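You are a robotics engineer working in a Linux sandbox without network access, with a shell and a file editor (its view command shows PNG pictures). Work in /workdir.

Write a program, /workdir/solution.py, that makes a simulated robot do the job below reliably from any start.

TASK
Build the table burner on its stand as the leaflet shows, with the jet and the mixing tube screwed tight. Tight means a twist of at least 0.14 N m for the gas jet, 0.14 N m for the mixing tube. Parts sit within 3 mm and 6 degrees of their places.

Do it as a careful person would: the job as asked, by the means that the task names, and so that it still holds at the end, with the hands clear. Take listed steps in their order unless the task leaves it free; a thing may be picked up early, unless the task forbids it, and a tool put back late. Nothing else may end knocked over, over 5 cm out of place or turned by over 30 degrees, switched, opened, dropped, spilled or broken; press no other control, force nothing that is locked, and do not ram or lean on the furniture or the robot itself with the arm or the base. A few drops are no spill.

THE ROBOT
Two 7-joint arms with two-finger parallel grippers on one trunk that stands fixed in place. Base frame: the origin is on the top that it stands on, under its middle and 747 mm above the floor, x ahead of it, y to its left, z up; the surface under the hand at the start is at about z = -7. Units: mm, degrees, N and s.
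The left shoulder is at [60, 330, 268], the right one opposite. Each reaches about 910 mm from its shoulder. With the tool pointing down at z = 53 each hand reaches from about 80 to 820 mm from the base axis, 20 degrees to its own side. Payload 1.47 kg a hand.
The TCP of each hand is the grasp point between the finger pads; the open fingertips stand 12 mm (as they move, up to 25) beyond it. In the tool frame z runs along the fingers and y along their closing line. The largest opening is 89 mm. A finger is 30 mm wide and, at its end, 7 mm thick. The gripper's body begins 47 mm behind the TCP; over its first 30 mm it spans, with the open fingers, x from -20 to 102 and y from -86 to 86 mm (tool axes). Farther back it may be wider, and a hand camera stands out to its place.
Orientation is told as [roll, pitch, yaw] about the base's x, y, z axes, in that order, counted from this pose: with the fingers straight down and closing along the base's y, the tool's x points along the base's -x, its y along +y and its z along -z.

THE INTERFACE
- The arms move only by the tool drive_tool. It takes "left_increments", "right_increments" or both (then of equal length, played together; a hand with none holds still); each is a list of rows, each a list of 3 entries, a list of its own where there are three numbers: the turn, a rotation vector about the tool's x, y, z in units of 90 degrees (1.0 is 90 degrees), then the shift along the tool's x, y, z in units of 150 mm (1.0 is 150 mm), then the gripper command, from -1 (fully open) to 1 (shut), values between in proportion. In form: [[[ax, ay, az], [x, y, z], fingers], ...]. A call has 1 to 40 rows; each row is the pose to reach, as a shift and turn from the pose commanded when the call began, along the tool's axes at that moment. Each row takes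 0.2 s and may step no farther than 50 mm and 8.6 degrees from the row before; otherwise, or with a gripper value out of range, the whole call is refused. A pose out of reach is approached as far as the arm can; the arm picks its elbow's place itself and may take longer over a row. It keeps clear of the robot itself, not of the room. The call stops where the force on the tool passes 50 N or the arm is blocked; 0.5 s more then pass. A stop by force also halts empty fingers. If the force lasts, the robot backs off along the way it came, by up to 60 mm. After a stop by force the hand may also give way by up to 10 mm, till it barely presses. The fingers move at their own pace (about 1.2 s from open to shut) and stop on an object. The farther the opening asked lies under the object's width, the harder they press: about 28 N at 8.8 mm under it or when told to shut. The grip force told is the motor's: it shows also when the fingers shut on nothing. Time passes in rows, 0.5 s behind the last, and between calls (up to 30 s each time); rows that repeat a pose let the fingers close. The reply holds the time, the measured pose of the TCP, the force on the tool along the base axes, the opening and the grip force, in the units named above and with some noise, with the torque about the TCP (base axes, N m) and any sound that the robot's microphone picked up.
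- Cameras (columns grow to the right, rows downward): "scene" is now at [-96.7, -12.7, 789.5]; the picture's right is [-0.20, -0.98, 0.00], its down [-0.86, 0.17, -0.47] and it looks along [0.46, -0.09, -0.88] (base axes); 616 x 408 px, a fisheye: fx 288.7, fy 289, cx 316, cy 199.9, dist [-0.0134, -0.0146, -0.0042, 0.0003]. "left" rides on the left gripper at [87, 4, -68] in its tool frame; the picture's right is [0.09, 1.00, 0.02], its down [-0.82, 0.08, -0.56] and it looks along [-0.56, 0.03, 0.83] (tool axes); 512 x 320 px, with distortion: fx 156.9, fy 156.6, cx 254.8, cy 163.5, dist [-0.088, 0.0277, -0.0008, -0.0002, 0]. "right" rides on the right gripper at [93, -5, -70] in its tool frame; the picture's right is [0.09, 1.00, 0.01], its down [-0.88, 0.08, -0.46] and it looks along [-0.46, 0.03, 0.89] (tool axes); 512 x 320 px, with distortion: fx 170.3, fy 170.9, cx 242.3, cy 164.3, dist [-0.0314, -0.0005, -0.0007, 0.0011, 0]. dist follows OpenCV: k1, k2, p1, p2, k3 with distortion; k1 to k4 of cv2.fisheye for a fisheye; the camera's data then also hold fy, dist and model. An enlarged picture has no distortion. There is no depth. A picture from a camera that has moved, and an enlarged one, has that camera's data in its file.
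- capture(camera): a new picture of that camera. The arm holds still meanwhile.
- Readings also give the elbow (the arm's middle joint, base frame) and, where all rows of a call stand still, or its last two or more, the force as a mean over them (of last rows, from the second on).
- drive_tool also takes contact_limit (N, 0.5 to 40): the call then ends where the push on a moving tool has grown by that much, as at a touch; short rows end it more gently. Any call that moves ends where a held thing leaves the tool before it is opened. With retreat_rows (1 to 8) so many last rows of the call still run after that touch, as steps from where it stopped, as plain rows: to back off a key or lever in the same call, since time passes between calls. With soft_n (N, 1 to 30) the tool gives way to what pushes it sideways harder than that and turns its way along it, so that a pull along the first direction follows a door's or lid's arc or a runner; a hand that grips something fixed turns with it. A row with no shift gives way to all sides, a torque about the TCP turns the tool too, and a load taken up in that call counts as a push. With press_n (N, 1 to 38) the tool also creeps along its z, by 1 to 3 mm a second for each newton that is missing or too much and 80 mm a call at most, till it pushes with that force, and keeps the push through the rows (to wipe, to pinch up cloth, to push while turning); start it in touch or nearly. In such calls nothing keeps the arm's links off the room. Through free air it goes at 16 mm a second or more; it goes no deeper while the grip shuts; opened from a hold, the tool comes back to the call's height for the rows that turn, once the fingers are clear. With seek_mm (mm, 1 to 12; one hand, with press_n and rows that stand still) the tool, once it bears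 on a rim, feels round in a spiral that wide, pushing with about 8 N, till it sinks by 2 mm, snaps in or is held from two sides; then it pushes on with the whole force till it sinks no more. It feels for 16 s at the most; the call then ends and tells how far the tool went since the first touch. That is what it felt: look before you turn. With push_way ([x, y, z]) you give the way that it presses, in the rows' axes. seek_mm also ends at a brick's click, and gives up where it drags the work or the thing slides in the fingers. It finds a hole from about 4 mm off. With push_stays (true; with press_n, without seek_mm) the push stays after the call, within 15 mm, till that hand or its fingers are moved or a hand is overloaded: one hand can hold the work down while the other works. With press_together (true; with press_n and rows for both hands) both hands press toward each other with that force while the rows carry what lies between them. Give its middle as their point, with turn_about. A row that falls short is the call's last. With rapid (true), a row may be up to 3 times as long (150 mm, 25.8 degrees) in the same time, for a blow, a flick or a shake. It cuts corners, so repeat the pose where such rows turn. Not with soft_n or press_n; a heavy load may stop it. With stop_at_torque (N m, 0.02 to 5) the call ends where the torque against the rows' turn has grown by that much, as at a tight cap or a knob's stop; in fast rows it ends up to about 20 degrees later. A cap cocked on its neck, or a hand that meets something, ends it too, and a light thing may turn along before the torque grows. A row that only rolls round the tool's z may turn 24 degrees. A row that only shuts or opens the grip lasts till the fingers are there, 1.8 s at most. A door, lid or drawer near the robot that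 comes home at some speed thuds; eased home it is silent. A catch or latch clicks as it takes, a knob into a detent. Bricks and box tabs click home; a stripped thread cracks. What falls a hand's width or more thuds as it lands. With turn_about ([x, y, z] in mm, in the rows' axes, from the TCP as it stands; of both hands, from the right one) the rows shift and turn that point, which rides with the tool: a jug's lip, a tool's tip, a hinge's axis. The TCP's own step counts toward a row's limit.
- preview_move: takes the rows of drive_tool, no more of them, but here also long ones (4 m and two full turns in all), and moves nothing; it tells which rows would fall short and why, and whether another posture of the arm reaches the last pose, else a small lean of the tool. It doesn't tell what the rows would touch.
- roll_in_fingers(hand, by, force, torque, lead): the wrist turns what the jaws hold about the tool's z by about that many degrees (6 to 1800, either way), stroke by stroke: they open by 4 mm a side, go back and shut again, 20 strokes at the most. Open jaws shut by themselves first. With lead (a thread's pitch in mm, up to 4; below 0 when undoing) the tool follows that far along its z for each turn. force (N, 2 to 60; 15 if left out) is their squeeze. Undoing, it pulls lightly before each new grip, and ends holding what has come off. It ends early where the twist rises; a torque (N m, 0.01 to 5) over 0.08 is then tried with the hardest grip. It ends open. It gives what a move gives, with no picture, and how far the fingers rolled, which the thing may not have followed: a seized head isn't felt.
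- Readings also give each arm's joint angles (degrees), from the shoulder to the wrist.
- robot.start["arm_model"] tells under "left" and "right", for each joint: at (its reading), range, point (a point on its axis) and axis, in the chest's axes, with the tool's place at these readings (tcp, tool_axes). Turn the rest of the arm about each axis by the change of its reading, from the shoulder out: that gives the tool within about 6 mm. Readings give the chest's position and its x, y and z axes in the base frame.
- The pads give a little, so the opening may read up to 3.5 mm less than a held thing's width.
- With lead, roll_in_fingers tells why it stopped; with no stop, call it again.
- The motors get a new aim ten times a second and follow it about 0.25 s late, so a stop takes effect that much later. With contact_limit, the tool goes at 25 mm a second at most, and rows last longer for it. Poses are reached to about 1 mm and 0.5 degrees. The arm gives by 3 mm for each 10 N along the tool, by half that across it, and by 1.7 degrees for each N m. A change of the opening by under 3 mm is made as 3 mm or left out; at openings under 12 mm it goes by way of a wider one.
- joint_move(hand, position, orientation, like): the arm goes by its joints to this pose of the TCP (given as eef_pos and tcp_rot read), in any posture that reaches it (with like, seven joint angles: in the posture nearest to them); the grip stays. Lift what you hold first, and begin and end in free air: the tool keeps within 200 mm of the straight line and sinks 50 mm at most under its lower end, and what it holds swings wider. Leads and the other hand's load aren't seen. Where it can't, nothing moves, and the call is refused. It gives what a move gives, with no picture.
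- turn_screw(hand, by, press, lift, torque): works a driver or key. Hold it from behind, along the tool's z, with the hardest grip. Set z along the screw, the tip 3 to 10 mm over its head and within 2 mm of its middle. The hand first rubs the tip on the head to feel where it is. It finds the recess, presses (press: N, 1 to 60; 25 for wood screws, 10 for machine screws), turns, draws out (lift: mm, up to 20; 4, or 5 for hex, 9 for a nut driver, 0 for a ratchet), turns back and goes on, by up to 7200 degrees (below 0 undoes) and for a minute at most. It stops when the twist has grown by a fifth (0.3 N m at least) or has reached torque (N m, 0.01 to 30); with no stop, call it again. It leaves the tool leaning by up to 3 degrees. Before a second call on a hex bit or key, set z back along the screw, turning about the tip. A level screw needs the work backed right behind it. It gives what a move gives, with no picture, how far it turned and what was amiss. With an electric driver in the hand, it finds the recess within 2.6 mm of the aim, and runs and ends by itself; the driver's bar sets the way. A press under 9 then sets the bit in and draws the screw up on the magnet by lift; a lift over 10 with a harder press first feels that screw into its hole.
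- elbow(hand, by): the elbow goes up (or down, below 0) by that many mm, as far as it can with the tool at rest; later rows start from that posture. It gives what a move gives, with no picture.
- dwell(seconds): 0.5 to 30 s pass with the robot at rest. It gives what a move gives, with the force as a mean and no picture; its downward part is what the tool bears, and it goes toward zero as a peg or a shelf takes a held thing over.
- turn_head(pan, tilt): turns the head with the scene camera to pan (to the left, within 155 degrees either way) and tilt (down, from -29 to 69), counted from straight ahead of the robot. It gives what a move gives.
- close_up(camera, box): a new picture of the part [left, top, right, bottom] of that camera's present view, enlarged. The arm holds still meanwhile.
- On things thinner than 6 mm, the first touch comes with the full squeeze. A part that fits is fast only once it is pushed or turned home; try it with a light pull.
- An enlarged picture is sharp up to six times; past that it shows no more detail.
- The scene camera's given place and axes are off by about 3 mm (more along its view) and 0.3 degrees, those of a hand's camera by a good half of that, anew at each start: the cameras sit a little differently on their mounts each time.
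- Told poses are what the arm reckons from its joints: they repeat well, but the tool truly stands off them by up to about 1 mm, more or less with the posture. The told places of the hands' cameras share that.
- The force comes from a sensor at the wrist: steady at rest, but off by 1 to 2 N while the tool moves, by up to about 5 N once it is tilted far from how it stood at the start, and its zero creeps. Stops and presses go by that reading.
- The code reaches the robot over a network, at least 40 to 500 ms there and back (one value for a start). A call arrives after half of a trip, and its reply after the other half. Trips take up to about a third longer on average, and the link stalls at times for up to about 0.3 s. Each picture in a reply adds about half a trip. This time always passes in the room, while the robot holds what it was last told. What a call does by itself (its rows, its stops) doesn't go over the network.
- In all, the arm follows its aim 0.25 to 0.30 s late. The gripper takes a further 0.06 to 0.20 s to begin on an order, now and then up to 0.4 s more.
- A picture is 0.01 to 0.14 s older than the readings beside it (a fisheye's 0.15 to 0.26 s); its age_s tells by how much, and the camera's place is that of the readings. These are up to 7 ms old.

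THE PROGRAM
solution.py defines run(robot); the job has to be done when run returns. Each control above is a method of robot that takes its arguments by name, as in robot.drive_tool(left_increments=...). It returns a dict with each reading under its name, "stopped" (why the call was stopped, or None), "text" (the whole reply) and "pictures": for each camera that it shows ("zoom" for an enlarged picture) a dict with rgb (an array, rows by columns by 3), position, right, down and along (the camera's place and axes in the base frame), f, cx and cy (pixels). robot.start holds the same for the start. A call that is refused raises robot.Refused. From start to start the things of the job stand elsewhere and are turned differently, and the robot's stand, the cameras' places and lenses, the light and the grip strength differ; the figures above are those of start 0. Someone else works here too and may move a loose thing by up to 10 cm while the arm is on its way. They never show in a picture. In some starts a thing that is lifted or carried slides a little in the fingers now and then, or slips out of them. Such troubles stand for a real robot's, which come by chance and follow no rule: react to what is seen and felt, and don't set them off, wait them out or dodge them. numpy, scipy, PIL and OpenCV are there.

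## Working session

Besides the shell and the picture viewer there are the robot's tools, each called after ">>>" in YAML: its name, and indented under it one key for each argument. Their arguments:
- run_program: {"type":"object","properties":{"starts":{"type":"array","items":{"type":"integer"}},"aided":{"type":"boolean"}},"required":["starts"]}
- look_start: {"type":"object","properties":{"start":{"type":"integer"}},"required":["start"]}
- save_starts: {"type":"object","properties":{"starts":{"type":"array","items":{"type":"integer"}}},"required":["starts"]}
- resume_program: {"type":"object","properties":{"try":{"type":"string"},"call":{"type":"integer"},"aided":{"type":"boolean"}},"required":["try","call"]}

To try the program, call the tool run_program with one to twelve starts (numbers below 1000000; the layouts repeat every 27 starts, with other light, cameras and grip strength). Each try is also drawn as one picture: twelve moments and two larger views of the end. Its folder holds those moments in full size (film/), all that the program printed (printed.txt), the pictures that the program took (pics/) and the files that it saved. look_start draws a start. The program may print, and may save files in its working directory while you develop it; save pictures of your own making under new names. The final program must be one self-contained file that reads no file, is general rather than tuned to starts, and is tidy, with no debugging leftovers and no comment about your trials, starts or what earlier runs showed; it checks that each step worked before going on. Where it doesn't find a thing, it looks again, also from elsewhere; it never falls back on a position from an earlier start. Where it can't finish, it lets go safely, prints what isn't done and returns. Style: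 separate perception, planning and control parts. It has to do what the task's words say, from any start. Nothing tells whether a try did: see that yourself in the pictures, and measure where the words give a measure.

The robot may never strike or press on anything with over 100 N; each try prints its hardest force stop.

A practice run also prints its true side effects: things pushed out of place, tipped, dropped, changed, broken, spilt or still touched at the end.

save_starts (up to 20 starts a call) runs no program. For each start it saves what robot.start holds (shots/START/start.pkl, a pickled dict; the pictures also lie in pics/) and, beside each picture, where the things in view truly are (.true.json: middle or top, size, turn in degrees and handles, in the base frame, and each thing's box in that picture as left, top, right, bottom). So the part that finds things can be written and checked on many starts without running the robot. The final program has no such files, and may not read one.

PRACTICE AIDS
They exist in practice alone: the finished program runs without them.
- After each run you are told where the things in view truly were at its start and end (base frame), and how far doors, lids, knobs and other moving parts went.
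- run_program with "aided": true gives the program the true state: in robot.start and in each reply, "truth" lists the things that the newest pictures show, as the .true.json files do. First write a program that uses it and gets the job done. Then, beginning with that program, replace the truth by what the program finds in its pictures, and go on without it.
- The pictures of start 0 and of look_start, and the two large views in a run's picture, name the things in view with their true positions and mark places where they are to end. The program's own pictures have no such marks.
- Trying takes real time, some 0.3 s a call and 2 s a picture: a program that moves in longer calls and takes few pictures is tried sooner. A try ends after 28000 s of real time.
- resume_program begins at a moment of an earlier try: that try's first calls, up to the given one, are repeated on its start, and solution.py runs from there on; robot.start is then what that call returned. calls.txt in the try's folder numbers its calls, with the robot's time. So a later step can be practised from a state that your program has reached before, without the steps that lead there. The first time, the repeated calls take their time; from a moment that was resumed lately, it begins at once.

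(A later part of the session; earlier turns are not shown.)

```bash
cd /workdir/dev/src; cat 40_planning.py
```

```text
# ----------------------------------------------------------------------------------------------
# Planning: grasps, places, postures and routes that keep the arm clear of everything.
# ----------------------------------------------------------------------------------------------

FULL_OPENING = 89.0
JAW_PLAY = 12.0             # how much wider than a part the jaws are as they come and go
PAD_HALF_WIDTH, PAD_LENGTH = 15.0, 38.0
PARK_POSTURE = (35, -50, -42, 128, -30, 95)
RIGHTING_LEANS = (12, 19, 25, 32, 45, 55, 63)       # of the hand, toward the top end of a lying part


def fingertip_reach(opening):
    """How far the fingertips stand beyond the TCP; they swing on links as they shut."""
    return math.sqrt(55 ** 2 - (opening / 2 - 9) ** 2) - 30


def finger_points(opening, tip):
    """Points on the edges and faces of both fingers, in the tool frame."""
    section = [(thickness, back) for back in (0, 5) for thickness in (0, 7)]
    section += [(thickness, back) for back in (11, 20, 30, 40, 52) for thickness in (0, 15)]
    return np.array([(x, side * (opening / 2 + thickness), tip - back) for side in (-1, 1)
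                     for x in np.linspace(-PAD_HALF_WIDTH, PAD_HALF_WIDTH, 5) for thickness, back in section])


@functools.lru_cache
def hand_balls(opening, tip):
    """Balls (x, y, z, radius) that cover the hand, in the tool frame."""
    knuckles = [(x, side * (opening / 2 + out), z, 18) for side in (-1, 1) for x in (-6, 6)
                for out, z in ((12, -35), (26, -50), (26, -70), (12, -90))]
    palm = [(0, y, -76, 28) for y in (-25, 0, 25)]
    camera = [(x, 0, z, 27) for x, z in ((45, -76), (68, -70), (88, -64), (88, -84), (70, -110), (50, -130))]
    body = [(0, 0, z, 58) for z in (-125, -165, -205)]
    return np.r_[np.pad(finger_points(opening, tip), ((0, 0), (0, 1))), knuckles, palm, camera, body]


def solid_balls(solid, pose):
    """Balls that cover a held part."""
    rings = [(radius * math.cos(angle), radius * math.sin(angle), height)
             for share in (0, 0.33, 0.67) for radius, height in solid.corners + share * solid.sides
             for angle in np.radians(range(0, 360, 45))]
    return np.pad(pose.to_world(np.unique(np.round(np.array(rings) / 4) * 4, axis=0)), ((0, 0), (0, 1)))


def tool_for_look(mount, point, yaw, lean, distance):
    """The tool frame from which the hand camera sees the point past the fingers."""
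    axes = Frame.along(point, -UP, -direction(yaw)).axes @ turn_about((0, 1, 0), lean)
    return Frame(point - axes @ (mount.origin + distance * direction(180, 30)), axes)


def rolled(pose, step):
    """A standing pose in all its turns about its own axis."""
    return [pose.facing(direction(yaw)) for yaw in range(0, 360, step)]


class Chain:
    """The kinematics of one arm. All methods work on batches of postures."""
    WILLINGNESS = np.array([1, 1, 0.3, 1, 1, 1, 6])     # how readily each joint moves in a search
    MARGINS = np.array([12, 8, 12, 2, 12, 8, 18])       # kept from the ends of each joint's range

    def __init__(self, model, chest):
        self.zero = np.array(model["at"])
        self.low, self.high = np.array(model["range"]).T
        self.points = chest.to_world(np.array(model["point"] + [model["tcp"]]))
        self.axes = unit(model["axis"]) @ chest.axes.T
        self.tool_axes = chest.axes @ Rotation.from_matrix(np.array(model["tool_axes"]).T).as_matrix()
        self.shoulder = self.points[0]

    def forward(self, postures):
        """The joints' places with the TCP as the last, the joints' axes, and the tool's axes."""
        angles = np.radians(np.atleast_2d(postures) - self.zero)
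        turn = np.tile(np.eye(3), (len(angles), 1, 1))
        points, axes = [np.tile(self.shoulder, (len(angles), 1))], []
        for k, axis in enumerate(self.axes):
            axes.append(turn @ axis)
            cross, angle = np.cross(np.eye(3), axis), angles[:, k, None, None]
            turn = turn @ (np.eye(3) + np.sin(angle) * cross + (1 - np.cos(angle)) * (cross @ cross))
            points.append(points[-1] + turn @ (self.points[k + 1] - self.points[k]))
        return np.stack(points, 1), np.stack(axes, 1), turn @ self.tool_axes

    def tool(self, posture):
        points, _, axes = self.forward(posture)
        return Frame(points[0, -1], axes[0])

    def seeds(self, tool):
        """Postures to search from: facing the tool, with the elbow swung to various places."""
        x, y, _ = tool.at(-250) - self.shoulder
        facing = math.degrees(math.atan2(y, x)) * self.axes[0, 2]
        lean = np.interp(math.hypot(x, y), (150, 650), (-25, 50))
        return [(facing - 0.8 * swing, lean, swing, 145 - lean, 0, 45, 0) for swing in (0, -35, 35, -75, 75)]

    def solve(self, tools, seeds):
        """The posture for each tool frame that is found from its seed, and its strain; infinite where it fails."""
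        origins, axes = np.array([tool.origin for tool in tools]), np.array([tool.axes for tool in tools])
        postures = np.array(seeds, float)
        for _ in range(22):
            points, joint_axes, tool_axes = self.forward(postures)
            turns = Rotation.from_matrix(axes @ tool_axes.transpose(0, 2, 1)).as_rotvec()
            misses = np.c_[(origins - points[:, -1]) / 300, turns]
            effects = np.dstack([np.cross(joint_axes, points[:, -1:] - points[:, :-1]) / 300, joint_axes])
            willing = effects * self.WILLINGNESS[:, None] ** 2
            system = effects.transpose(0, 2, 1) @ willing + 0.002 * np.eye(6)
            steps = np.degrees(willing @ np.linalg.solve(system, misses[..., None]))[..., 0]
            steps[:, :6] /= np.maximum(abs(steps[:, :6]).max(1, keepdims=True) / 25, 1)
            postures[:, :6] = np.clip(postures + steps, self.low, self.high)[:, :6]
            postures[:, 6] = (postures[:, 6] + steps[:, 6] + 180) % 360 - 180
        room = np.minimum(postures - self.low, self.high - postures) - self.MARGINS
        agility = np.linalg.svd(effects, compute_uv=False)[:, -1]
        strain = np.exp(-np.maximum(room, 0) / 12).sum(1) + 0.15 / (agility + 1e-6)
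        strain += (postures[:, 2] / 100) ** 2 + (postures[:, 4] / 130) ** 2
        good = (np.linalg.norm(misses, axis=1) < 0.004) & (room.min(1) > 0) & (agility > 0.08)
        return postures, np.where(good, strain, np.inf)


class Room:
    """Distances to all that the arm must not touch."""
    FLOOR_GAIN = 5.0        # heights are known well, so a gap over the table or a board counts this many times
    SIDE_ROOM = 340.0       # how far the arms may go outward of their shoulders
    MAST_RADIUS, BASE_RADIUS, PLATE_SIDE = 90.0, 72.0, 160.0

    def __init__(self, bench, shoulders, without=()):
        self.bench, self.shoulders, self.things = bench, shoulders, bench.others(*without)

    def _furniture(self, points):
        """The leaflet, the wall that it leans on, and the bounds at the sides."""
        leaflet = self.bench.leaflet
        x, y, z = leaflet.frame.to_local(points).T
        slope = unit((-LEAFLET_HEIGHT, 0.9 * LEAFLET_DEPTH))
        yield np.max([slope[0] * (x + leaflet.depth / 2) + slope[1] * z, abs(y) - leaflet.width / 2,
                      z - LEAFLET_HEIGHT * leaflet.width], axis=0)
        corners = leaflet.frame.to_world(np.array([(leaflet.depth, side * leaflet.width, 0) for side in (-1, 1)]) / 2)
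        yield np.max(corners[:, 0] - 0.15 * abs(points[:, 1:2] - corners[:, 1]), axis=1) - points[:, 0]
        yield abs(self.shoulders[0][1]) + self.SIDE_ROOM - abs(points[:, 1])

    def _robot(self, points):
        """The camera mast, and the arms' columns on their plates."""
        yield np.linalg.norm(points[:, :2], axis=1) - self.MAST_RADIUS
        for shoulder in self.shoulders:
            offset = points - shoulder
            yield np.maximum(np.linalg.norm(offset[:, :2], axis=1), offset[:, 2]) - self.BASE_RADIUS
            yield np.maximum(abs(offset[:, :2]).max(1) - self.PLATE_SIDE / 2, self.FLOOR_GAIN * points[:, 2])

    def _floor(self, points, radii):
        over_table = points[:, 2] - radii - self.bench.table
        yield self.FLOOR_GAIN * over_table
        for board in self.bench.boards:
            over_board = over_table - BOARD_HEIGHT * self.bench.scale
            yield np.maximum(board.outside_by(points) - radii, self.FLOOR_GAIN * over_board)

    def gaps(self, centres, radii, far=60.0):
        """The least gap, up to far, for each line of balls."""
        points = centres.reshape(-1, 3)
        radii = np.broadcast_to(radii, centres.shape[:-1]).ravel()
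        gaps = np.min([*self._furniture(points), *self._robot(points)], axis=0) - radii
        gaps = np.min([gaps, *self._floor(points, radii)], axis=0, initial=far)
        for solid, pose in self.things:
            apart = np.linalg.norm(points - solid.middle(pose), axis=1) - solid.extent
            near = apart - radii < gaps
            gaps[near] = np.minimum(gaps[near], solid.distance(pose, points[near]) - radii[near])
        return gaps.reshape(len(centres), -1).min(1)

    def hand_gaps(self, tools, balls):
        return self.gaps(np.array([tool.to_world(balls[:, :3]) for tool in tools]), balls[:, 3])

    def arm_gaps(self, chain, postures, balls):
        """The least gap of arm and hand in each posture, counting the arm's own shoulder housing."""
        points, axes, tool_axes = chain.forward(postures)
        links = np.stack([points[:, 2], points[:, 6]] + [points[:, 3] + share * (points[:, 4] - points[:, 3])
                                                         for share in np.linspace(0, 1, 5)], 1)
        hand = points[:, -1:] + balls[:, :3] @ tool_axes.transpose(0, 2, 1)
        centres, radii = np.concatenate([links, hand], 1), np.r_[[62.0] * links.shape[1], balls[:, 3]]
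        housing = chain.shoulder - 70 * axes[:, 1] * chain.axes[0, 2]
        own = np.min(np.linalg.norm(centres - housing[:, None], axis=2) - radii, axis=1) - self.BASE_RADIUS
        return np.minimum(self.gaps(centres, radii), own)


@dataclass
class Grip:
    """How the jaws hold a part."""
    part: Part
    width: float
    in_hand: Frame          # the part's frame in the tool frame
    cost: float = 0.0
    for_fitting: bool = False


@dataclass
class Move:
    """Go by the joints to the entry, and from there in a straight line to the goal."""
    side: str
    posture: np.ndarray
    entry: Frame
    goal: Frame
    cost: float
    grip: Grip = None


def crowding(gaps):
    """What it costs to work with so little room."""
    return np.where(gaps > 0, 8 * np.exp(-np.maximum(gaps, 0) / 5) + np.exp(-np.maximum(gaps, 0) / 25), np.inf)


def grip_from_above(part, scale, band, offset=0):
    """The grip along the axis, which may lie off the pads' middle."""
    radius, low, _ = scale * np.array(band)
    foot = low + fingertip_reach(2 * radius)
    return Grip(part, 2 * radius, Frame.along((offset, 0, foot), -UP, (1, 0, 0)), 0.15 * abs(offset), True)


def floor_gap(solid, grip, up):
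    """How far the hand stays over a floor on which the held part rests; up is given in the tool frame."""
    balls = hand_balls(grip.width + JAW_PLAY, fingertip_reach(grip.width))
    depth = solid.depth_under_middle(direction(0, angle_between(grip.in_hand.axis, up)))
    return np.min((balls[:, :3] - solid.middle(grip.in_hand)) @ up - balls[:, 3]) + depth


def release_height(gap):
    """How far over the floor a part has to be let go, where the fingers reach lower than it does."""
    return np.clip(1.5 - gap, 0, 6)


def slanted_grips(part, scale, slant):
    """Grips in which the axis crosses the pads at a slant, with a long enough line of contact."""
    solid, axis = Solid(part, scale), -direction(0, slant)
    for band, offset, bite in itertools.product(part.bands, (-10, -5, 0, 5, 10), (4, 8, 14, 22)):
        radius, low, high = scale * np.array(band)
        tip = fingertip_reach(2 * radius)
        in_hand = Frame.along(np.array([offset, 0, tip - bite]) - axis * (low + high) / 2, axis, (1e-3, 0, -1))
        x, _, z = in_hand.to_world(np.arange(low, high)[:, None] * UP).T
        contact = np.sum((abs(x) < PAD_HALF_WIDTH - 1) & (z < tip - 1) & (z > tip - PAD_LENGTH))
        balls = hand_balls(2 * radius, tip)
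        if contact >= 7 and np.min(solid.distance(in_hand, balls[:, :3]) - balls[:, 3]) > -0.5:
            grip = Grip(part, 2 * radius, in_hand, 18 / contact + 2 / bite)
            if abs(slant) < 90:
                grip.cost += np.interp(floor_gap(solid, grip, axis), (-5.5, -4, 2.5), (6, 2, 0))
            yield grip


def righting_grips(part, scale):
    """For several leans of the hand, the best grip in which to take the lying part and stand it up."""
    solid = Solid(part, scale)
    for lean, sign in itertools.product(RIGHTING_LEANS, (-1, 1)):
        up = -direction(0, -sign * lean)
        yield from sorted(slanted_grips(part, scale, sign * (part.tilts[0] - lean)),
                          key=lambda grip: grip.cost + crowding(Room.FLOOR_GAIN * floor_gap(solid, grip, up)))[:1]


def endwise_grips(part, solid, pose):
    """Grips on the two ends of a lying part, for where there is no room at its sides."""
    tilt, way = angle_between(pose.axis, UP), unit(pose.axis * (1, 1, 0))
    ahead, behind = (solid.depth_under_middle(direction(0, 90 + sign * tilt)) for sign in (1, -1))
    width, centre = ahead + behind, solid.middle(pose) + way * (ahead - behind) / 2
    grips = []
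    for sign, lean, offset, bite in itertools.product((-1, 1), (-25, 0, 25), (-7, 0, 7), (3, 8)):
        tool = Frame.along(centre, turn_about(way, lean) @ -UP, sign * np.cross(way, UP))
        tool = tool.shifted(tool.axes @ (offset, 0, bite - fingertip_reach(min(width, FULL_OPENING))))
        grips.append(Grip(part, width, tool.inverse() @ pose, 4 + 0.15 * abs(offset) + 2 / bite))
    return grips if width + JAW_PLAY < FULL_OPENING else []


class Planner:
    """Chooses moves from the bench as it is known and the postures in which the arms stand."""
    STAND_OFF, TRAVEL_GAP = 55.0, 22.0

    def __init__(self, bench, chains, postures):
        self.bench, self.chains, self.postures = bench, chains, postures
        self._places = {}

    def room(self, *without):
        return Room(self.bench, [chain.shoulder for chain in self.chains.values()], without)

    def _moves(self, side, entries, goals, costs, balls, room, most=None):
        """The moves that this arm can make, cheapest first, each with the index of its goal."""
        chain = self.chains[side]
        options = [(k, seed) for k in np.argsort(costs)[:most] if np.isfinite(costs[k])
                   for seed in chain.seeds(goals[k])]
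        if not options:
            return []
        indices, seeds = zip(*options)
        at_goal, goal_strain = chain.solve([goals[k] for k in indices], seeds)
        at_entry, entry_strain = chain.solve([entries[k] for k in indices], at_goal)
        totals = np.take(costs, indices) + np.maximum(goal_strain, entry_strain)
        totals += np.linalg.norm((at_entry - self.postures(side)) * (1, 1, 1, 1, 1, 1, 0.5), axis=1) / 200
        totals[abs(at_entry - at_goal).max(1) > 50] = np.inf
        alive = np.flatnonzero(np.isfinite(totals))
        if len(alive):
            totals[alive] += 0.5 * crowding(room.arm_gaps(chain, at_goal[alive], balls[balls[:, 3] > 0]))
            totals[alive] += 0.5 * crowding(room.arm_gaps(chain, at_entry[alive], balls))
        moves = {}
        for option in np.argsort(totals):
            k = indices[option]
            if np.isfinite(totals[option]) and k not in moves:
                moves[k] = Move(side, at_entry[option], entries[k], goals[k], totals[option])
        return list(moves.items())

    def _visits(self, side, tools, balls, room):
        return dict(self._moves(side, tools, tools, crowding(room.hand_gaps(tools, balls) - 10), balls, room))

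    def viewpoints(self, side, tools):
        """Ways to bring the open hand to any of the tool frames, best first."""
        balls = hand_balls(FULL_OPENING, fingertip_reach(FULL_OPENING))
        return list(self._visits(side, tools, balls, self.room()).values())

    def _grasps(self, part, options, sides=SIDES):
        """Moves for the (grip, frame of the part) options, cheapest first."""
        solid, room, found = self.bench.solid(part), self.room(part), []
        for width in {grip.width for grip, _ in options}:
            grips, frames = zip(*(option for option in options if option[0].width == width))
            tip = fingertip_reach(width)
            balls = hand_balls(width + JAW_PLAY, tip)
            goals = [frame @ grip.in_hand.inverse() for grip, frame in zip(grips, frames)]
            overlaps = [tip - solid.middle(grip.in_hand)[2] + solid.depth_under_middle(grip.in_hand.axis)
                        for grip in grips]
            entries = [goal.shifted(-goal.axis * (overlap + self.STAND_OFF)) for goal, overlap in zip(goals, overlaps)]
            gaps = np.min([room.hand_gaps([goal.shifted(share * (entry.origin - goal.origin))
                                           for goal, entry in zip(goals, entries)], balls)
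                           for share in (0, 0.3, 0.65)], axis=0)
            costs = crowding(gaps) + [grip.cost + 4 * abs(goal.axes[2, 1]) for grip, goal in zip(grips, goals)]
            cheapest = {(frames[k], *np.round(goals[k].axes, 2).flat): k for k in np.argsort(-costs)}
            costs[np.setdiff1d(range(len(costs)), list(cheapest.values()))] = np.inf
            for side in sides:
                found += [replace(move, grip=grips[k]) for k, move in
                          self._moves(side, entries, goals, costs, balls, room)]
        return sorted(found, key=lambda move: move.cost)

    def _grasp_options(self, part):
        """The pairs of a grip and a frame of the part in which the hand comes from somewhere above."""
        pose, solid = self.bench.poses[part], self.bench.solid(part)
        if is_standing(pose):
            frames, leans, options = rolled(pose, 20), (12, 25, 45, 63), []
        else:
            frames = [end.facing(turn_about(end.axis, flip + roll) @ UP)
                      for end in [pose] + [solid.reversed(pose)] * part.reversible
                      for flip in (0, 180) for roll in (-15, 0, 15)]
            leans = (-25, -12, 0, *RIGHTING_LEANS)
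            options = [(grip, pose) for grip in endwise_grips(part, solid, pose)]
        for lean, sign in itertools.product(leans, (-1, 1)):
            slant = sign * (angle_between(pose.axis, UP) - lean)
            options += itertools.product(slanted_grips(part, self.bench.scale, slant), frames)
        return [(grip, frame) for grip, frame in options if (frame.axes @ grip.in_hand.axes[2])[2] < -0.35]

    def grasps(self, part):
        """Ways to take the part, best first: so that it can be fitted, or else put down better."""
        pose, plans = self.bench.poses[part], []
        if angle_between(pose.axis, UP) < 12:
            grips = [grip_from_above(part, self.bench.scale, part.bands[0], offset) for offset in (0, -7, 7)]
            plans = self._grasps(part, list(itertools.product(grips, rolled(pose, 10))))
        if plans and plans[0].cost < 6:
            return plans
        sequels = {}
        for move in self._grasps(part, self._grasp_options(part)):
            if len(plans) > 8 and move.cost + 3 > min(plan.cost for plan in plans):
                break
            kind = (move.side, move.grip.width, *np.round(move.grip.in_hand.axis, 2))
            if kind not in sequels:
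                sequels[kind] = self._sequel(move.side, move.grip)
            cost, for_fitting = sequels[kind]
            if np.isfinite(cost):
                plans.append(replace(move, cost=move.cost + cost, grip=replace(move.grip, for_fitting=for_fitting)))
        return sorted(plans, key=lambda plan: plan.cost)

    def _sequel(self, side, grip):
        """What it costs to go on from a slanted grip, and whether the part is then fitted at once."""
        if not grip.part.threaded and angle_between(grip.in_hand.axis, -UP) < 30:
            fittings = self.fittings(side, grip)
            if fittings:
                return fittings[0].cost, True
        return min((move.cost for move in self.set_downs(side, grip)), default=np.inf), False

    def _screwing_grip(self, part):
        return grip_from_above(part, self.bench.scale, max(part.bands))

    def screw_holds(self, part):
        """Ways to bring the jaws round the widest wall of a part that stands on its thread."""
        upright = Frame(np.r_[self.bench.middle(part.host)[:2], self.bench.poses[part].origin[2]])
        return self._grasps(part, [(self._screwing_grip(part), frame) for frame in rolled(upright, 10)])

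    def in_the_sweep(self, part):
        """The loose parts that the hand would brush while it screws this one."""
        bench, grip = self.bench, self._screwing_grip(part)
        balls = hand_balls(grip.width + JAW_PLAY, fingertip_reach(grip.width))
        swept = np.array([(frame @ grip.in_hand.inverse()).to_world(balls[:, :3])
                          for frame in rolled(Frame(bench.seat(part)), 10)])
        later = [other for other in BUILD_ORDER[BUILD_ORDER.index(part) + 1:] if other in bench.poses]
        return [other for other in later
                if np.min(bench.solid(other).distance(bench.poses[other], swept) - balls[:, 3]) < 5]

    def _placings(self, side, grip, frames, rise, margin, further_costs=0.0):
        """Moves that bring the held part down to any of the frames, cheapest first."""
        room = self.room(grip.part)
        balls = hand_balls(grip.width + JAW_PLAY, fingertip_reach(grip.width))
        goals = [frame @ grip.in_hand.inverse() for frame in frames]
        drops = release_height(np.array([np.min(goal.to_world(balls[:, :3])[:, 2] - balls[:, 3]) for goal in goals])
                               - self.bench.ground(np.array([frame.origin for frame in frames])))
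        goals = [goal.shifted(drop * UP) for goal, drop in zip(goals, drops)]
        entries = [goal.shifted(rise * UP) for goal in goals]
        gaps = np.minimum(room.hand_gaps(goals, balls),
                          room.hand_gaps([goal.shifted(-self.STAND_OFF * goal.axis) for goal in goals], balls))
        costs = crowding(gaps - margin) + 0.4 * drops + further_costs
        return [move for _, move in self._moves(side, entries, goals, costs, balls, room, most=100)]

    def _free_spots(self, part, side):
        """Level places with room all round, within easy reach of the arm."""
        bench = self.bench
        spots = grid_around(np.array([330.0, 0, 0]), 450, 15)
        spots = spots[spots[:, 0] > 170]
        spots[:, 2] = bench.ground(spots)
        reach = np.linalg.norm((spots - self.chains[side].shoulder)[:, :2], axis=1)
        costs = 0.2 * abs(reach - 380) - self.room(part).gaps((spots + 25 * UP)[:, None], 0, far=100)
        costs[np.linalg.norm(spots - bench.poses[STAND].origin, axis=1) < 165] += 100
        for board in bench.boards:
            costs[abs(board.outside_by(spots)) < 45] += 100
        chosen = []
        for _ in range(4):
            chosen.append(spots[np.argmin(costs)])
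            costs[np.linalg.norm(spots - chosen[-1], axis=1) < 60] += 100
        return chosen

    def _resting_places(self, part, side):
        """Frames in which the part may be left on a free spot, and what it costs to go on from each."""
        solid, scale, spots = self.bench.solid(part), self.bench.scale, self._free_spots(part, side)
        standing, grip = [], grip_from_above(part, scale, part.bands[0])
        for frames in (rolled(Frame(spot), 20) for spot in spots):
            for move in self._grasps(part, [(grip, frame) for frame in frames])[:1]:
                standing += [(frame, move.cost) for frame in frames]
        places = standing + [(solid.reversed(frame), cost + 30) for frame, cost in standing]
        lying = [solid.centred(spot + solid.depth_under_middle(axis) * UP, axis).facing(UP)
                 for spot in spots for axis in (direction(yaw, part.tilts[0]) for yaw in range(0, 360, 20))]
        for grip in righting_grips(part, scale):
            for onward in self._leavings(side, grip, standing)[:1]:
                places += [(move.goal @ grip.in_hand, move.cost + onward.cost + 1)
                           for move in self._grasps(part, [(grip, frame) for frame in lying], [side])[:30]]
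        return places

    def _leavings(self, side, grip, places):
        """Moves that leave the held part in any of the places, with the hand on the side that its x points to."""
        grip = replace(grip, in_hand=grip.in_hand.facing((1e-3, 0, -1)))
        places = [(frame, cost) for frame, cost in places if (frame.axes @ grip.in_hand.axes[2])[2] < 0]
        if not places:
            return []
        frames, costs = zip(*places)
        return self._placings(side, grip, frames, 45, 2, costs)

    def set_downs(self, side, grip):
        """Ways to stand the held part on a free spot, or else to leave it so that it is easy to stand up."""
        key = (grip.part, side, *(pose for _, pose in self.bench.others(grip.part)))
        if key not in self._places:
            self._places[key] = self._resting_places(grip.part, side)
        return self._leavings(side, grip, self._places[key])

    def fittings(self, side, grip, toward=None):
        """Ways to lower the held part onto its seat; with toward, so that one of its holes faces that way."""
        seat = Frame(self.bench.seat(grip.part))
        frames = rolled(seat, 10)
        if toward is not None:
            frames = [seat.facing(turn_about(UP, angle) @ toward) for angle in range(0, 360, 90)]
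        return self._placings(side, grip, frames, self.bench.burner_top() + 25 - seat.origin[2], -8)

    def way_out(self, tool, balls, way, *without):
        """The nearest pose along that way in which the hand is well clear, or else the clearest."""
        tools = [tool.shifted(distance * way) for distance in range(50, 140, 20)]
        return tools[np.argmax(np.minimum(self.room(*without).hand_gaps(tools, balls), self.TRAVEL_GAP + 8))]

    def _passable(self, chain, start, goal, balls, room, least):
        steps = np.linspace(start, goal, math.ceil(abs(goal - start).max() / 2.5) + 2)
        tcps = chain.forward(steps)[0][:, -1]
        detour = np.linalg.norm(tcps - np.linspace(tcps[0], tcps[-1], len(tcps)), axis=1).max()
        if detour > 150 or tcps[:, 2].min() < min(tcps[0, 2], tcps[-1, 2]) - 30:
            return False
        gaps = room.arm_gaps(chain, steps, balls)
        from_ends = np.minimum(gaps[0] + 2 * np.arange(len(gaps)), gaps[-1] + 2 * np.arange(len(gaps))[::-1])
        return bool(np.all(gaps >= np.minimum(from_ends - 6, least)))

    def route(self, side, goal, balls, *without):
        """Postures that lead to the goal in joint moves, with up to two stopovers."""
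        chain, room, start = self.chains[side], self.room(*without), self.postures(side)
        ends = [start, goal, (start + goal) / 2]
        shifts = np.array([(0, 0, 70), (0, 0, 160), (0, 0, 260), (-80, 0, 110), (120, 0, 110)])
        raised = [(chain.tool(end).shifted(shift), end) for end in ends
                  for shift in (*shifts, -70 * chain.tool(end).axis)]
        stopovers = list(chain.solve(*zip(*raised))[0])
        stopovers += [np.r_[swing, PARK_POSTURE[1:], end[6]] for swing in (35, 70) for end in ends]
        stopovers = list(itertools.compress(stopovers, room.arm_gaps(chain, stopovers, balls) > self.TRAVEL_GAP))
        nodes = [start, goal] + stopovers
        paths = [(0, *via, 1) for count in range(3) for via in itertools.permutations(range(2, len(nodes)), count)]
        paths.sort(key=lambda path: sum(20 + np.linalg.norm(nodes[a] - nodes[b]) for a, b in zip(path, path[1:])))
        passable = functools.cache(lambda a, b, least: self._passable(chain, nodes[a], nodes[b], balls, room, least))
        for least, path in itertools.product((self.TRAVEL_GAP, 6), paths):
            if all(passable(a, b, least) for a, b in zip(path, path[1:])):
                return [nodes[k] for k in path[1:]]
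        raise NoWay(f"the {side} arm has no clear way")
```

```bash
cd /workdir/dev; cat src/50_control.py debug.py
```

```text
# ----------------------------------------------------------------------------------------------
# Control: the calls to the robot, and what its replies tell.
# ----------------------------------------------------------------------------------------------

TOOL_AT_ZERO = np.diag([-1.0, 1.0, -1.0])


class Camera:
    """Takes enlarged pictures of places in the room."""

    def __init__(self, robot, name):
        self.robot, self.name, self.lens = robot, name, robot.start["pictures"][name]
        self.correction = Frame(np.zeros(3))

    def enlarge(self, frame, point, reach):
        """A picture of all within reach of the point, with the camera standing at frame."""
        facing = Frame.along(point, point - frame.origin, frame.axes[:, 0])
        local = frame.to_local(facing.to_world(reach * np.array([direction(angle) for angle in range(0, 360, 45)])))
        off_axis = np.minimum(np.arctan2(np.hypot(local[:, 0], local[:, 1]), local[:, 2]), 1.1)
        radius = off_axis if self.lens["model"] == "fisheye" else np.tan(off_axis)
        radius = radius * (1 + self.lens["dist"][0] * np.minimum(radius, 1) ** 2)
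        pixels = (self.lens["cx"], self.lens["cy"]) + self.lens["f"] * radius[:, None] * unit(local[:, :2])
        size = np.array(self.lens["rgb"].shape[1::-1])
        low = np.clip(pixels.min(0), 0, size - 24)
        box = [int(edge) for edge in (*low, *np.clip(pixels.max(0), low + 24, size))]
        return self.robot.close_up(camera=self.name, box=box)["pictures"]["zoom"]


class Arm:
    """One arm with its gripper and hand camera."""

    def __init__(self, robot, side):
        start = robot.start
        self.robot, self.side, self.camera = robot, side, Camera(robot, side)
        self.chain = Chain(start["arm_model"][side],
                           Frame(np.array(start["chest position"]), np.array(start["chest axes"]).T))
        self._read(start)
        self.asked_opening, self.grip = self.opening, None
        self.mount = self.tool.inverse() @ camera_frame(self.camera.lens)

    def _read(self, reply):
        """Takes in a reply's readings; returns why the call was stopped, if it was."""
        def reading(name):
            return np.array(reply[f"{self.side}_{name}"], float)

        turn = Rotation.from_euler("xyz", reading("tcp_rot"), degrees=True).as_matrix()
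        self.tool = Frame(reading("eef_pos"), turn @ TOOL_AT_ZERO)
        self.posture, self.force = reading("joint angles"), reading("ft_force")
        self.opening, self.squeeze = float(reading("grip_width")), float(reading("grasp_force"))
        return reply["stopped"]

    def _call(self, control, **arguments):
        try:
            return self._read(control(**arguments))
        except self.robot.Refused as refusal:
            raise NoWay(f"the robot refused a move: {refusal}") from refusal

    def _row(self, goal, share=1.0):
        fingers = float(np.clip(1 - 2 * self.asked_opening / FULL_OPENING, -1, 1))
        return [(self.tool.turn_to(goal) * share / 90).tolist(),
                (self.tool.to_local(goal.origin) * share / 150).tolist(), fingers]

    def _rows(self, goal, step):
        count = int(np.clip(math.ceil(max(self.tool.distance_to(goal) / step, self.tool.angle_to(goal) / 6)), 1, 38))
        return [self._row(goal, share) for share in np.arange(1, count + 1) / count]

    def _drive(self, rows, **options):
        return self._call(self.robot.drive_tool, **{f"{self.side}_increments": rows}, **options)

    def _drive_freely(self, rows):
        stopped = self._drive(rows + rows[-1:])
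        if stopped:
            raise Setback(f"the {self.side} hand was stopped: {stopped}")

    def _can_drive(self, rows):
        return "fall short" not in self.robot.preview_move(**{f"{self.side}_increments": rows})["text"]

    def holds(self):
        return self.squeeze > 3

    def settle(self, seconds=0.5):
        self._call(self.robot.dwell, seconds=seconds)

    def can_glide(self, goal):
        return self._can_drive(self._rows(goal, 30))

    def glide(self, goal, step=25.0):
        """Moves the tool in a straight line through free air."""
        for leeway in (1.5, 4):
            self._drive_freely(self._rows(goal, step))
            if self.tool.distance_to(goal) < leeway:
                return
        raise Setback(f"the {self.side} hand fell short")

    def feel(self, goal, force, step):
        """Moves the tool in a straight line, but stops at a push of that force; tells whether it stopped."""
        rows = self._rows(goal, step)
        return bool(self._drive(rows + rows[-1:], contact_limit=force))

    def swing(self, posture):
        """Goes to a posture by the joints."""
        goal = self.chain.tool(posture)
        orientation = Rotation.from_matrix(goal.axes @ TOOL_AT_ZERO).as_euler("xyz", degrees=True)
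        stopped = self._call(self.robot.joint_move, hand=self.side, position=goal.origin.tolist(),
                             orientation=orientation.tolist(), like=[float(angle) for angle in posture])
        if stopped or self.tool.distance_to(goal) > 10:
            raise Setback(f"the {self.side} arm was stopped: {stopped}")

    def carry(self, posture):
        """Goes to a posture like swing, but at a gentle pace wherever rows can follow the same way."""
        way = [self.chain.tool(between) for between in np.linspace(self.posture, posture, 300)]
        paces = np.cumsum([max(a.distance_to(b) / 14, a.angle_to(b) / 6) for a, b in zip(way, way[1:])])
        stops = [way[k + 1] for k in np.searchsorted(paces, np.arange(1, paces[-1]))] + way[-1:]
        for first in range(0, len(stops), 25):
            rows = [self._row(stop) for stop in stops[first:first + 25]]
            if not self._can_drive(rows):
                break
            self._drive_freely(rows)
        if abs(self.posture - posture).max() > 10 or self.tool.distance_to(way[-1]) > 5:
            self.swing(posture)

    def set_opening(self, opening):
        self.asked_opening = min(opening, FULL_OPENING)
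        self._drive(self._rows(self.tool, 1) * 3)

    def screw(self, angle, torque):
        """Turns what stands between the jaws on its thread; tells whether the twist rose to the torque."""
        stopped = self._call(self.robot.roll_in_fingers, hand=self.side, by=angle, torque=torque,
                             lead=math.copysign(THREAD_PITCH, angle))
        self.asked_opening = self.opening
        return "rose to the torque" in (stopped or "")

    def look(self, point, reach):
        return View(self.camera.enlarge(self.tool @ self.mount, point, reach), self.camera.correction)


class Motion:
    """Carries out the planner's moves, with one arm at work and the other out of the way."""

    def __init__(self, robot, bench):
        self.bench, self.arms = bench, {side: Arm(robot, side) for side in SIDES}
        self.planner = Planner(bench, {side: arm.chain for side, arm in self.arms.items()},
                               lambda side: self.arms[side].posture)

    def _load(self, arm):
        """The balls that cover the hand and what it holds, and the held part."""
        balls = hand_balls(arm.opening, fingertip_reach(arm.opening))
        if not arm.grip:
            return balls, None
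        return np.r_[balls, solid_balls(self.bench.solid(arm.grip.part), arm.grip.in_hand)], arm.grip.part

    def travel(self, arm, posture):
        for stop in self.planner.route(arm.side, posture, *self._load(arm)):
            (arm.carry if arm.grip else arm.swing)(stop)

    def park(self, *arms):
        """Swings the arms to the sides, where they hide nothing from the scene camera."""
        for arm in arms or self.arms.values():
            goal = np.r_[PARK_POSTURE, np.clip(arm.posture[6], -150, 150)]
            if abs(goal - arm.posture)[:6].max() < 10:
                continue
            if self.bench.leaflet:
                self.travel(arm, goal)
            else:
                arm.swing(goal)

    def enter(self, moves, purpose):
        """Goes to the entry of the first move that works out; returns the arm and that move."""
        tried = []
        for move in moves:
            if len(tried) == 8:
                break
            if any(side == move.side and abs(posture - move.posture).max() < 15 for side, posture in tried):
                continue
            tried.append((move.side, move.posture))
            arm = self.arms[move.side]
            self.park(*(other for other in self.arms.values() if other is not arm))
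            with contextlib.suppress(NoWay):
                self._go_to_entry(arm, move)
                if move.goal is move.entry or arm.can_glide(move.goal):
                    return arm, move
        raise NoWay(f"neither arm can {purpose}")

    def _go_to_entry(self, arm, move):
        distance, angle = arm.tool.distance_to(move.entry), arm.tool.angle_to(move.entry)
        if distance > 20 or angle > 20 or abs(arm.posture - move.posture).max() > 25:
            self.travel(arm, move.posture)
            arm.settle()
        elif distance > 3 or angle > 2:
            arm.glide(move.entry)

    def withdraw(self, arm):
        """Takes the hand straight out of the work: upward with a load, else back along its fingers."""
        balls, part = self._load(arm)
        arm.glide(self.planner.way_out(arm.tool, balls, UP if part else -arm.tool.axis, part), 12)

    def release(self, arm):
        arm.set_opening(arm.grip.width + JAW_PLAY)
        arm.grip = None
        self.withdraw(arm)




# ======== development logging (not part of the final program) ========
import pickle, time, traceback, builtins, sys
np.set_printoptions(precision=2, suppress=True, linewidth=200)
_LOG = []; _REC = []; _T = {}; _NOW = [0]
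def _log(*a):
    line = f"[{_NOW[0]:4.0f}] " + " ".join(str(x) for x in a); _LOG.append(line)
    with open('log.txt', 'a') as f: f.write(line + '\n')
def print(*a):
    _log('P', *a)
    if not str(a[0]).startswith('  '): builtins.print('[%.0f]' % _NOW[0], *a)
class _Spy:
    def __init__(s, r):
        s._r = r; s.start = r.start; s.Refused = r.Refused
        for t in r.start.get('truth', []): _T[t['name']] = t
    def __getattr__(s, name):
        f = getattr(s._r, name)
        def call(**k):
            try: r = f(**k)
            except s._r.Refused as e:
                _log('  REFUSED', name, e); raise
            _NOW[0] = r.get('time', _NOW[0])
            side = k.get('hand') or ('left' if 'left_increments' in k else 'right' if 'right_increments' in k else None)
            if name == 'preview_move':
                if 'short' in r['text']: _log('  PREVIEW', r['text'][:200])
            elif side:
                extra = r['text'].split('head pan')[1].split('\n', 1)[1:] if 'head pan' in r['text'] else r['text']
                opts = {a: b for a, b in k.items() if a not in ('hand', 'position', 'orientation', 'like') and 'incr' not in a}
                _log('  .', name[:5], side[0], opts or '', r[side + '_eef_pos'], r[side + '_tcp_rot'], 'F', r[side + '_ft_force'], 'w', r[side + '_grip_width'], r[side + '_grasp_force'],
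                     ('q %s dq %.0f' % (np.round(r[side + '_joint angles']).astype(int), abs(np.array(r[side + '_joint angles']) - k['like']).max())) if 'like' in k else '', *[e.replace('\n', ' | ').replace('the force on the tool changed by as much as was asked', 'TOUCH').replace('; the commanded pose is now the measured one', '')[:220] for e in extra])
            for t in r.get('truth', []):
                o = _T.setdefault(t['name'], t)
                if 'board' not in t['name'] and (np.linalg.norm(np.subtract(o['centre'], t['centre'])) > 0.5 or abs(o['tilt'] - t['tilt']) > 0.5): _log('  T', t['name'], t['centre'], 'tilt', t['tilt']); _T[t['name']] = t
            return r
        return call
def _wrap(owner, name, after):
    f = getattr(owner, name) if owner else globals()[name]
    def g(*a, **k):
        t = time.process_time(); r = f(*a, **k); after(r, time.process_time() - t, *a, **k); return r
    if owner: setattr(owner, name, g)
    else: globals()[name] = g
def _ax(a): return 'az %.0f tilt %.1f' % (math.degrees(math.atan2(a[1], a[0])), angle_between(a, UP))
def _init(r, t, self, part, scale): self.name = part.name; self.scale = scale
_wrap(Solid, '__init__', _init)
def _vinit(r, t, self, picture, correction=None): self.picture = picture
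_wrap(View, '__init__', _vinit)
def _loc(r, t, view, solid, guess, reach, slack, screens=()):
    who = sys._getframe(2).f_code.co_name
    _log(f' LOC{len(_REC)}', who, solid.name, 'score %.2f' % r.score, 'foot', r.pose.origin, 'd', solid.middle(r.pose) - solid.middle(guess), _ax(r.pose.axis), 'dang %.1f' % angle_between(guess.axis, r.pose.axis))
    _REC.append(dict(who=who, pic=dict(view.picture, rgb=np.uint8(view.rgb)), cam=(view.camera.origin, view.camera.axes), part=solid.name, scale=solid.scale, guess=(guess.origin, guess.axes), pose=(r.pose.origin, r.pose.axes), score=r.score, reach=reach, slack=slack,
                     screens=[(s.name, p.origin, p.axes) for s, p in screens], tools={s: (a.tool.origin, a.tool.axes, a.opening) for s, a in _JOB[0].motion.arms.items()}))
_wrap(None, 'locate', _loc)
_wrap(None, 'calibrate', lambda r, t, *a: _log(' CAL', r[0], 'scale %.4f' % r[1], *[c.origin for c in r[2]], 'miss %.2f' % r[3]))
_wrap(None, 'locate_any_way_up', lambda r, t, *a: _log(' ANY %.2f' % r.score, r.pose.origin, _ax(r.pose.axis)))
_wrap(None, 'find_holes', lambda r, t, *a: _log(' HOLES %.2f' % r.score, _ax(r.pose.axes[:, 0])))
def _find(r, t, self, part, *a, **k):
    if r.pose is not self.bench.poses.get(part) or r.score < .42: _log(' FIND', part.name, r.pose.origin, _ax(r.pose.axis), '%.2f %.1fs' % (r.score, t))
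_wrap(Survey, 'find', _find)
def _gr(r, t, self, part, *a, **k):
    m = r[0] if r else None
    _log(' GRASPS', part.name, len(r), '%.1fs' % t, m and f'{m.side} cost {m.cost:.1f} w {m.grip.width:.1f} slant {angle_between(m.grip.in_hand.axis, -UP):.0f} lean {angle_between(m.goal.axis, -UP):.0f} camup {m.goal.axes[2, 0]:.1f} fit {m.grip.for_fitting} {m.grip.in_hand.origin}')
_wrap(Planner, 'grasps', _gr)
_wrap(Lookout, 'inspect_grip', lambda r, t, self, arm: _log(' INHAND', arm.grip.in_hand.origin, arm.grip.in_hand.axis * 57.3))
_wrap(Arm, 'carry', lambda r, t, self, q: _log(' CARRIED', np.round(self.posture - q)))
_sw = Arm.swing
def _swing(self, q):
    if self.grip: _log(' SWING-LOADED', np.round(self.posture - q), 'dist %.0f' % self.tool.distance_to(self.chain.tool(q)))
    _sw(self, q)
Arm.swing = _swing
_DROPS = 0
if _DROPS:
    _df = Arm._drive_freely; _dropped = set(); _rng = np.random.default_rng()
    def _dropper(self, rows):
        if self.grip and sys._getframe(1).f_code.co_name == 'carry' and self.grip.part not in _dropped and len(rows) > 5:
            _dropped.add(self.grip.part)
            if _rng.random() < _DROPS:
                k = _rng.integers(1, min(len(rows) - 3, 12)); g = 1 - 2 * (self.grip.width + 8) / 89
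                self._drive(rows[:k] + [[a, b, g] for a, b, _ in rows[k:k + 4]]); self.asked_opening = self.grip.width + 8
                raise Setback(f'TEST DROP of the {self.grip.part.name} at {np.round(self.tool.origin)}')
        _df(self, rows)
    Arm._drive_freely = _dropper
_JOB = []
_wrap(Job, '__init__', lambda r, t, self, *a: _JOB.append(self))
_run = run
def run(robot):
    t = time.time()
    try: _run(_Spy(robot))
    except Exception: _log(traceback.format_exc()); builtins.print(traceback.format_exc()[-700:])
    builtins.print('real %.0f s, cpu %.0f s, sim %.0f s' % (time.time() - t, time.process_time(), _NOW[0]))
    pickle.dump(_REC, open('rec.pkl', 'wb'))
```

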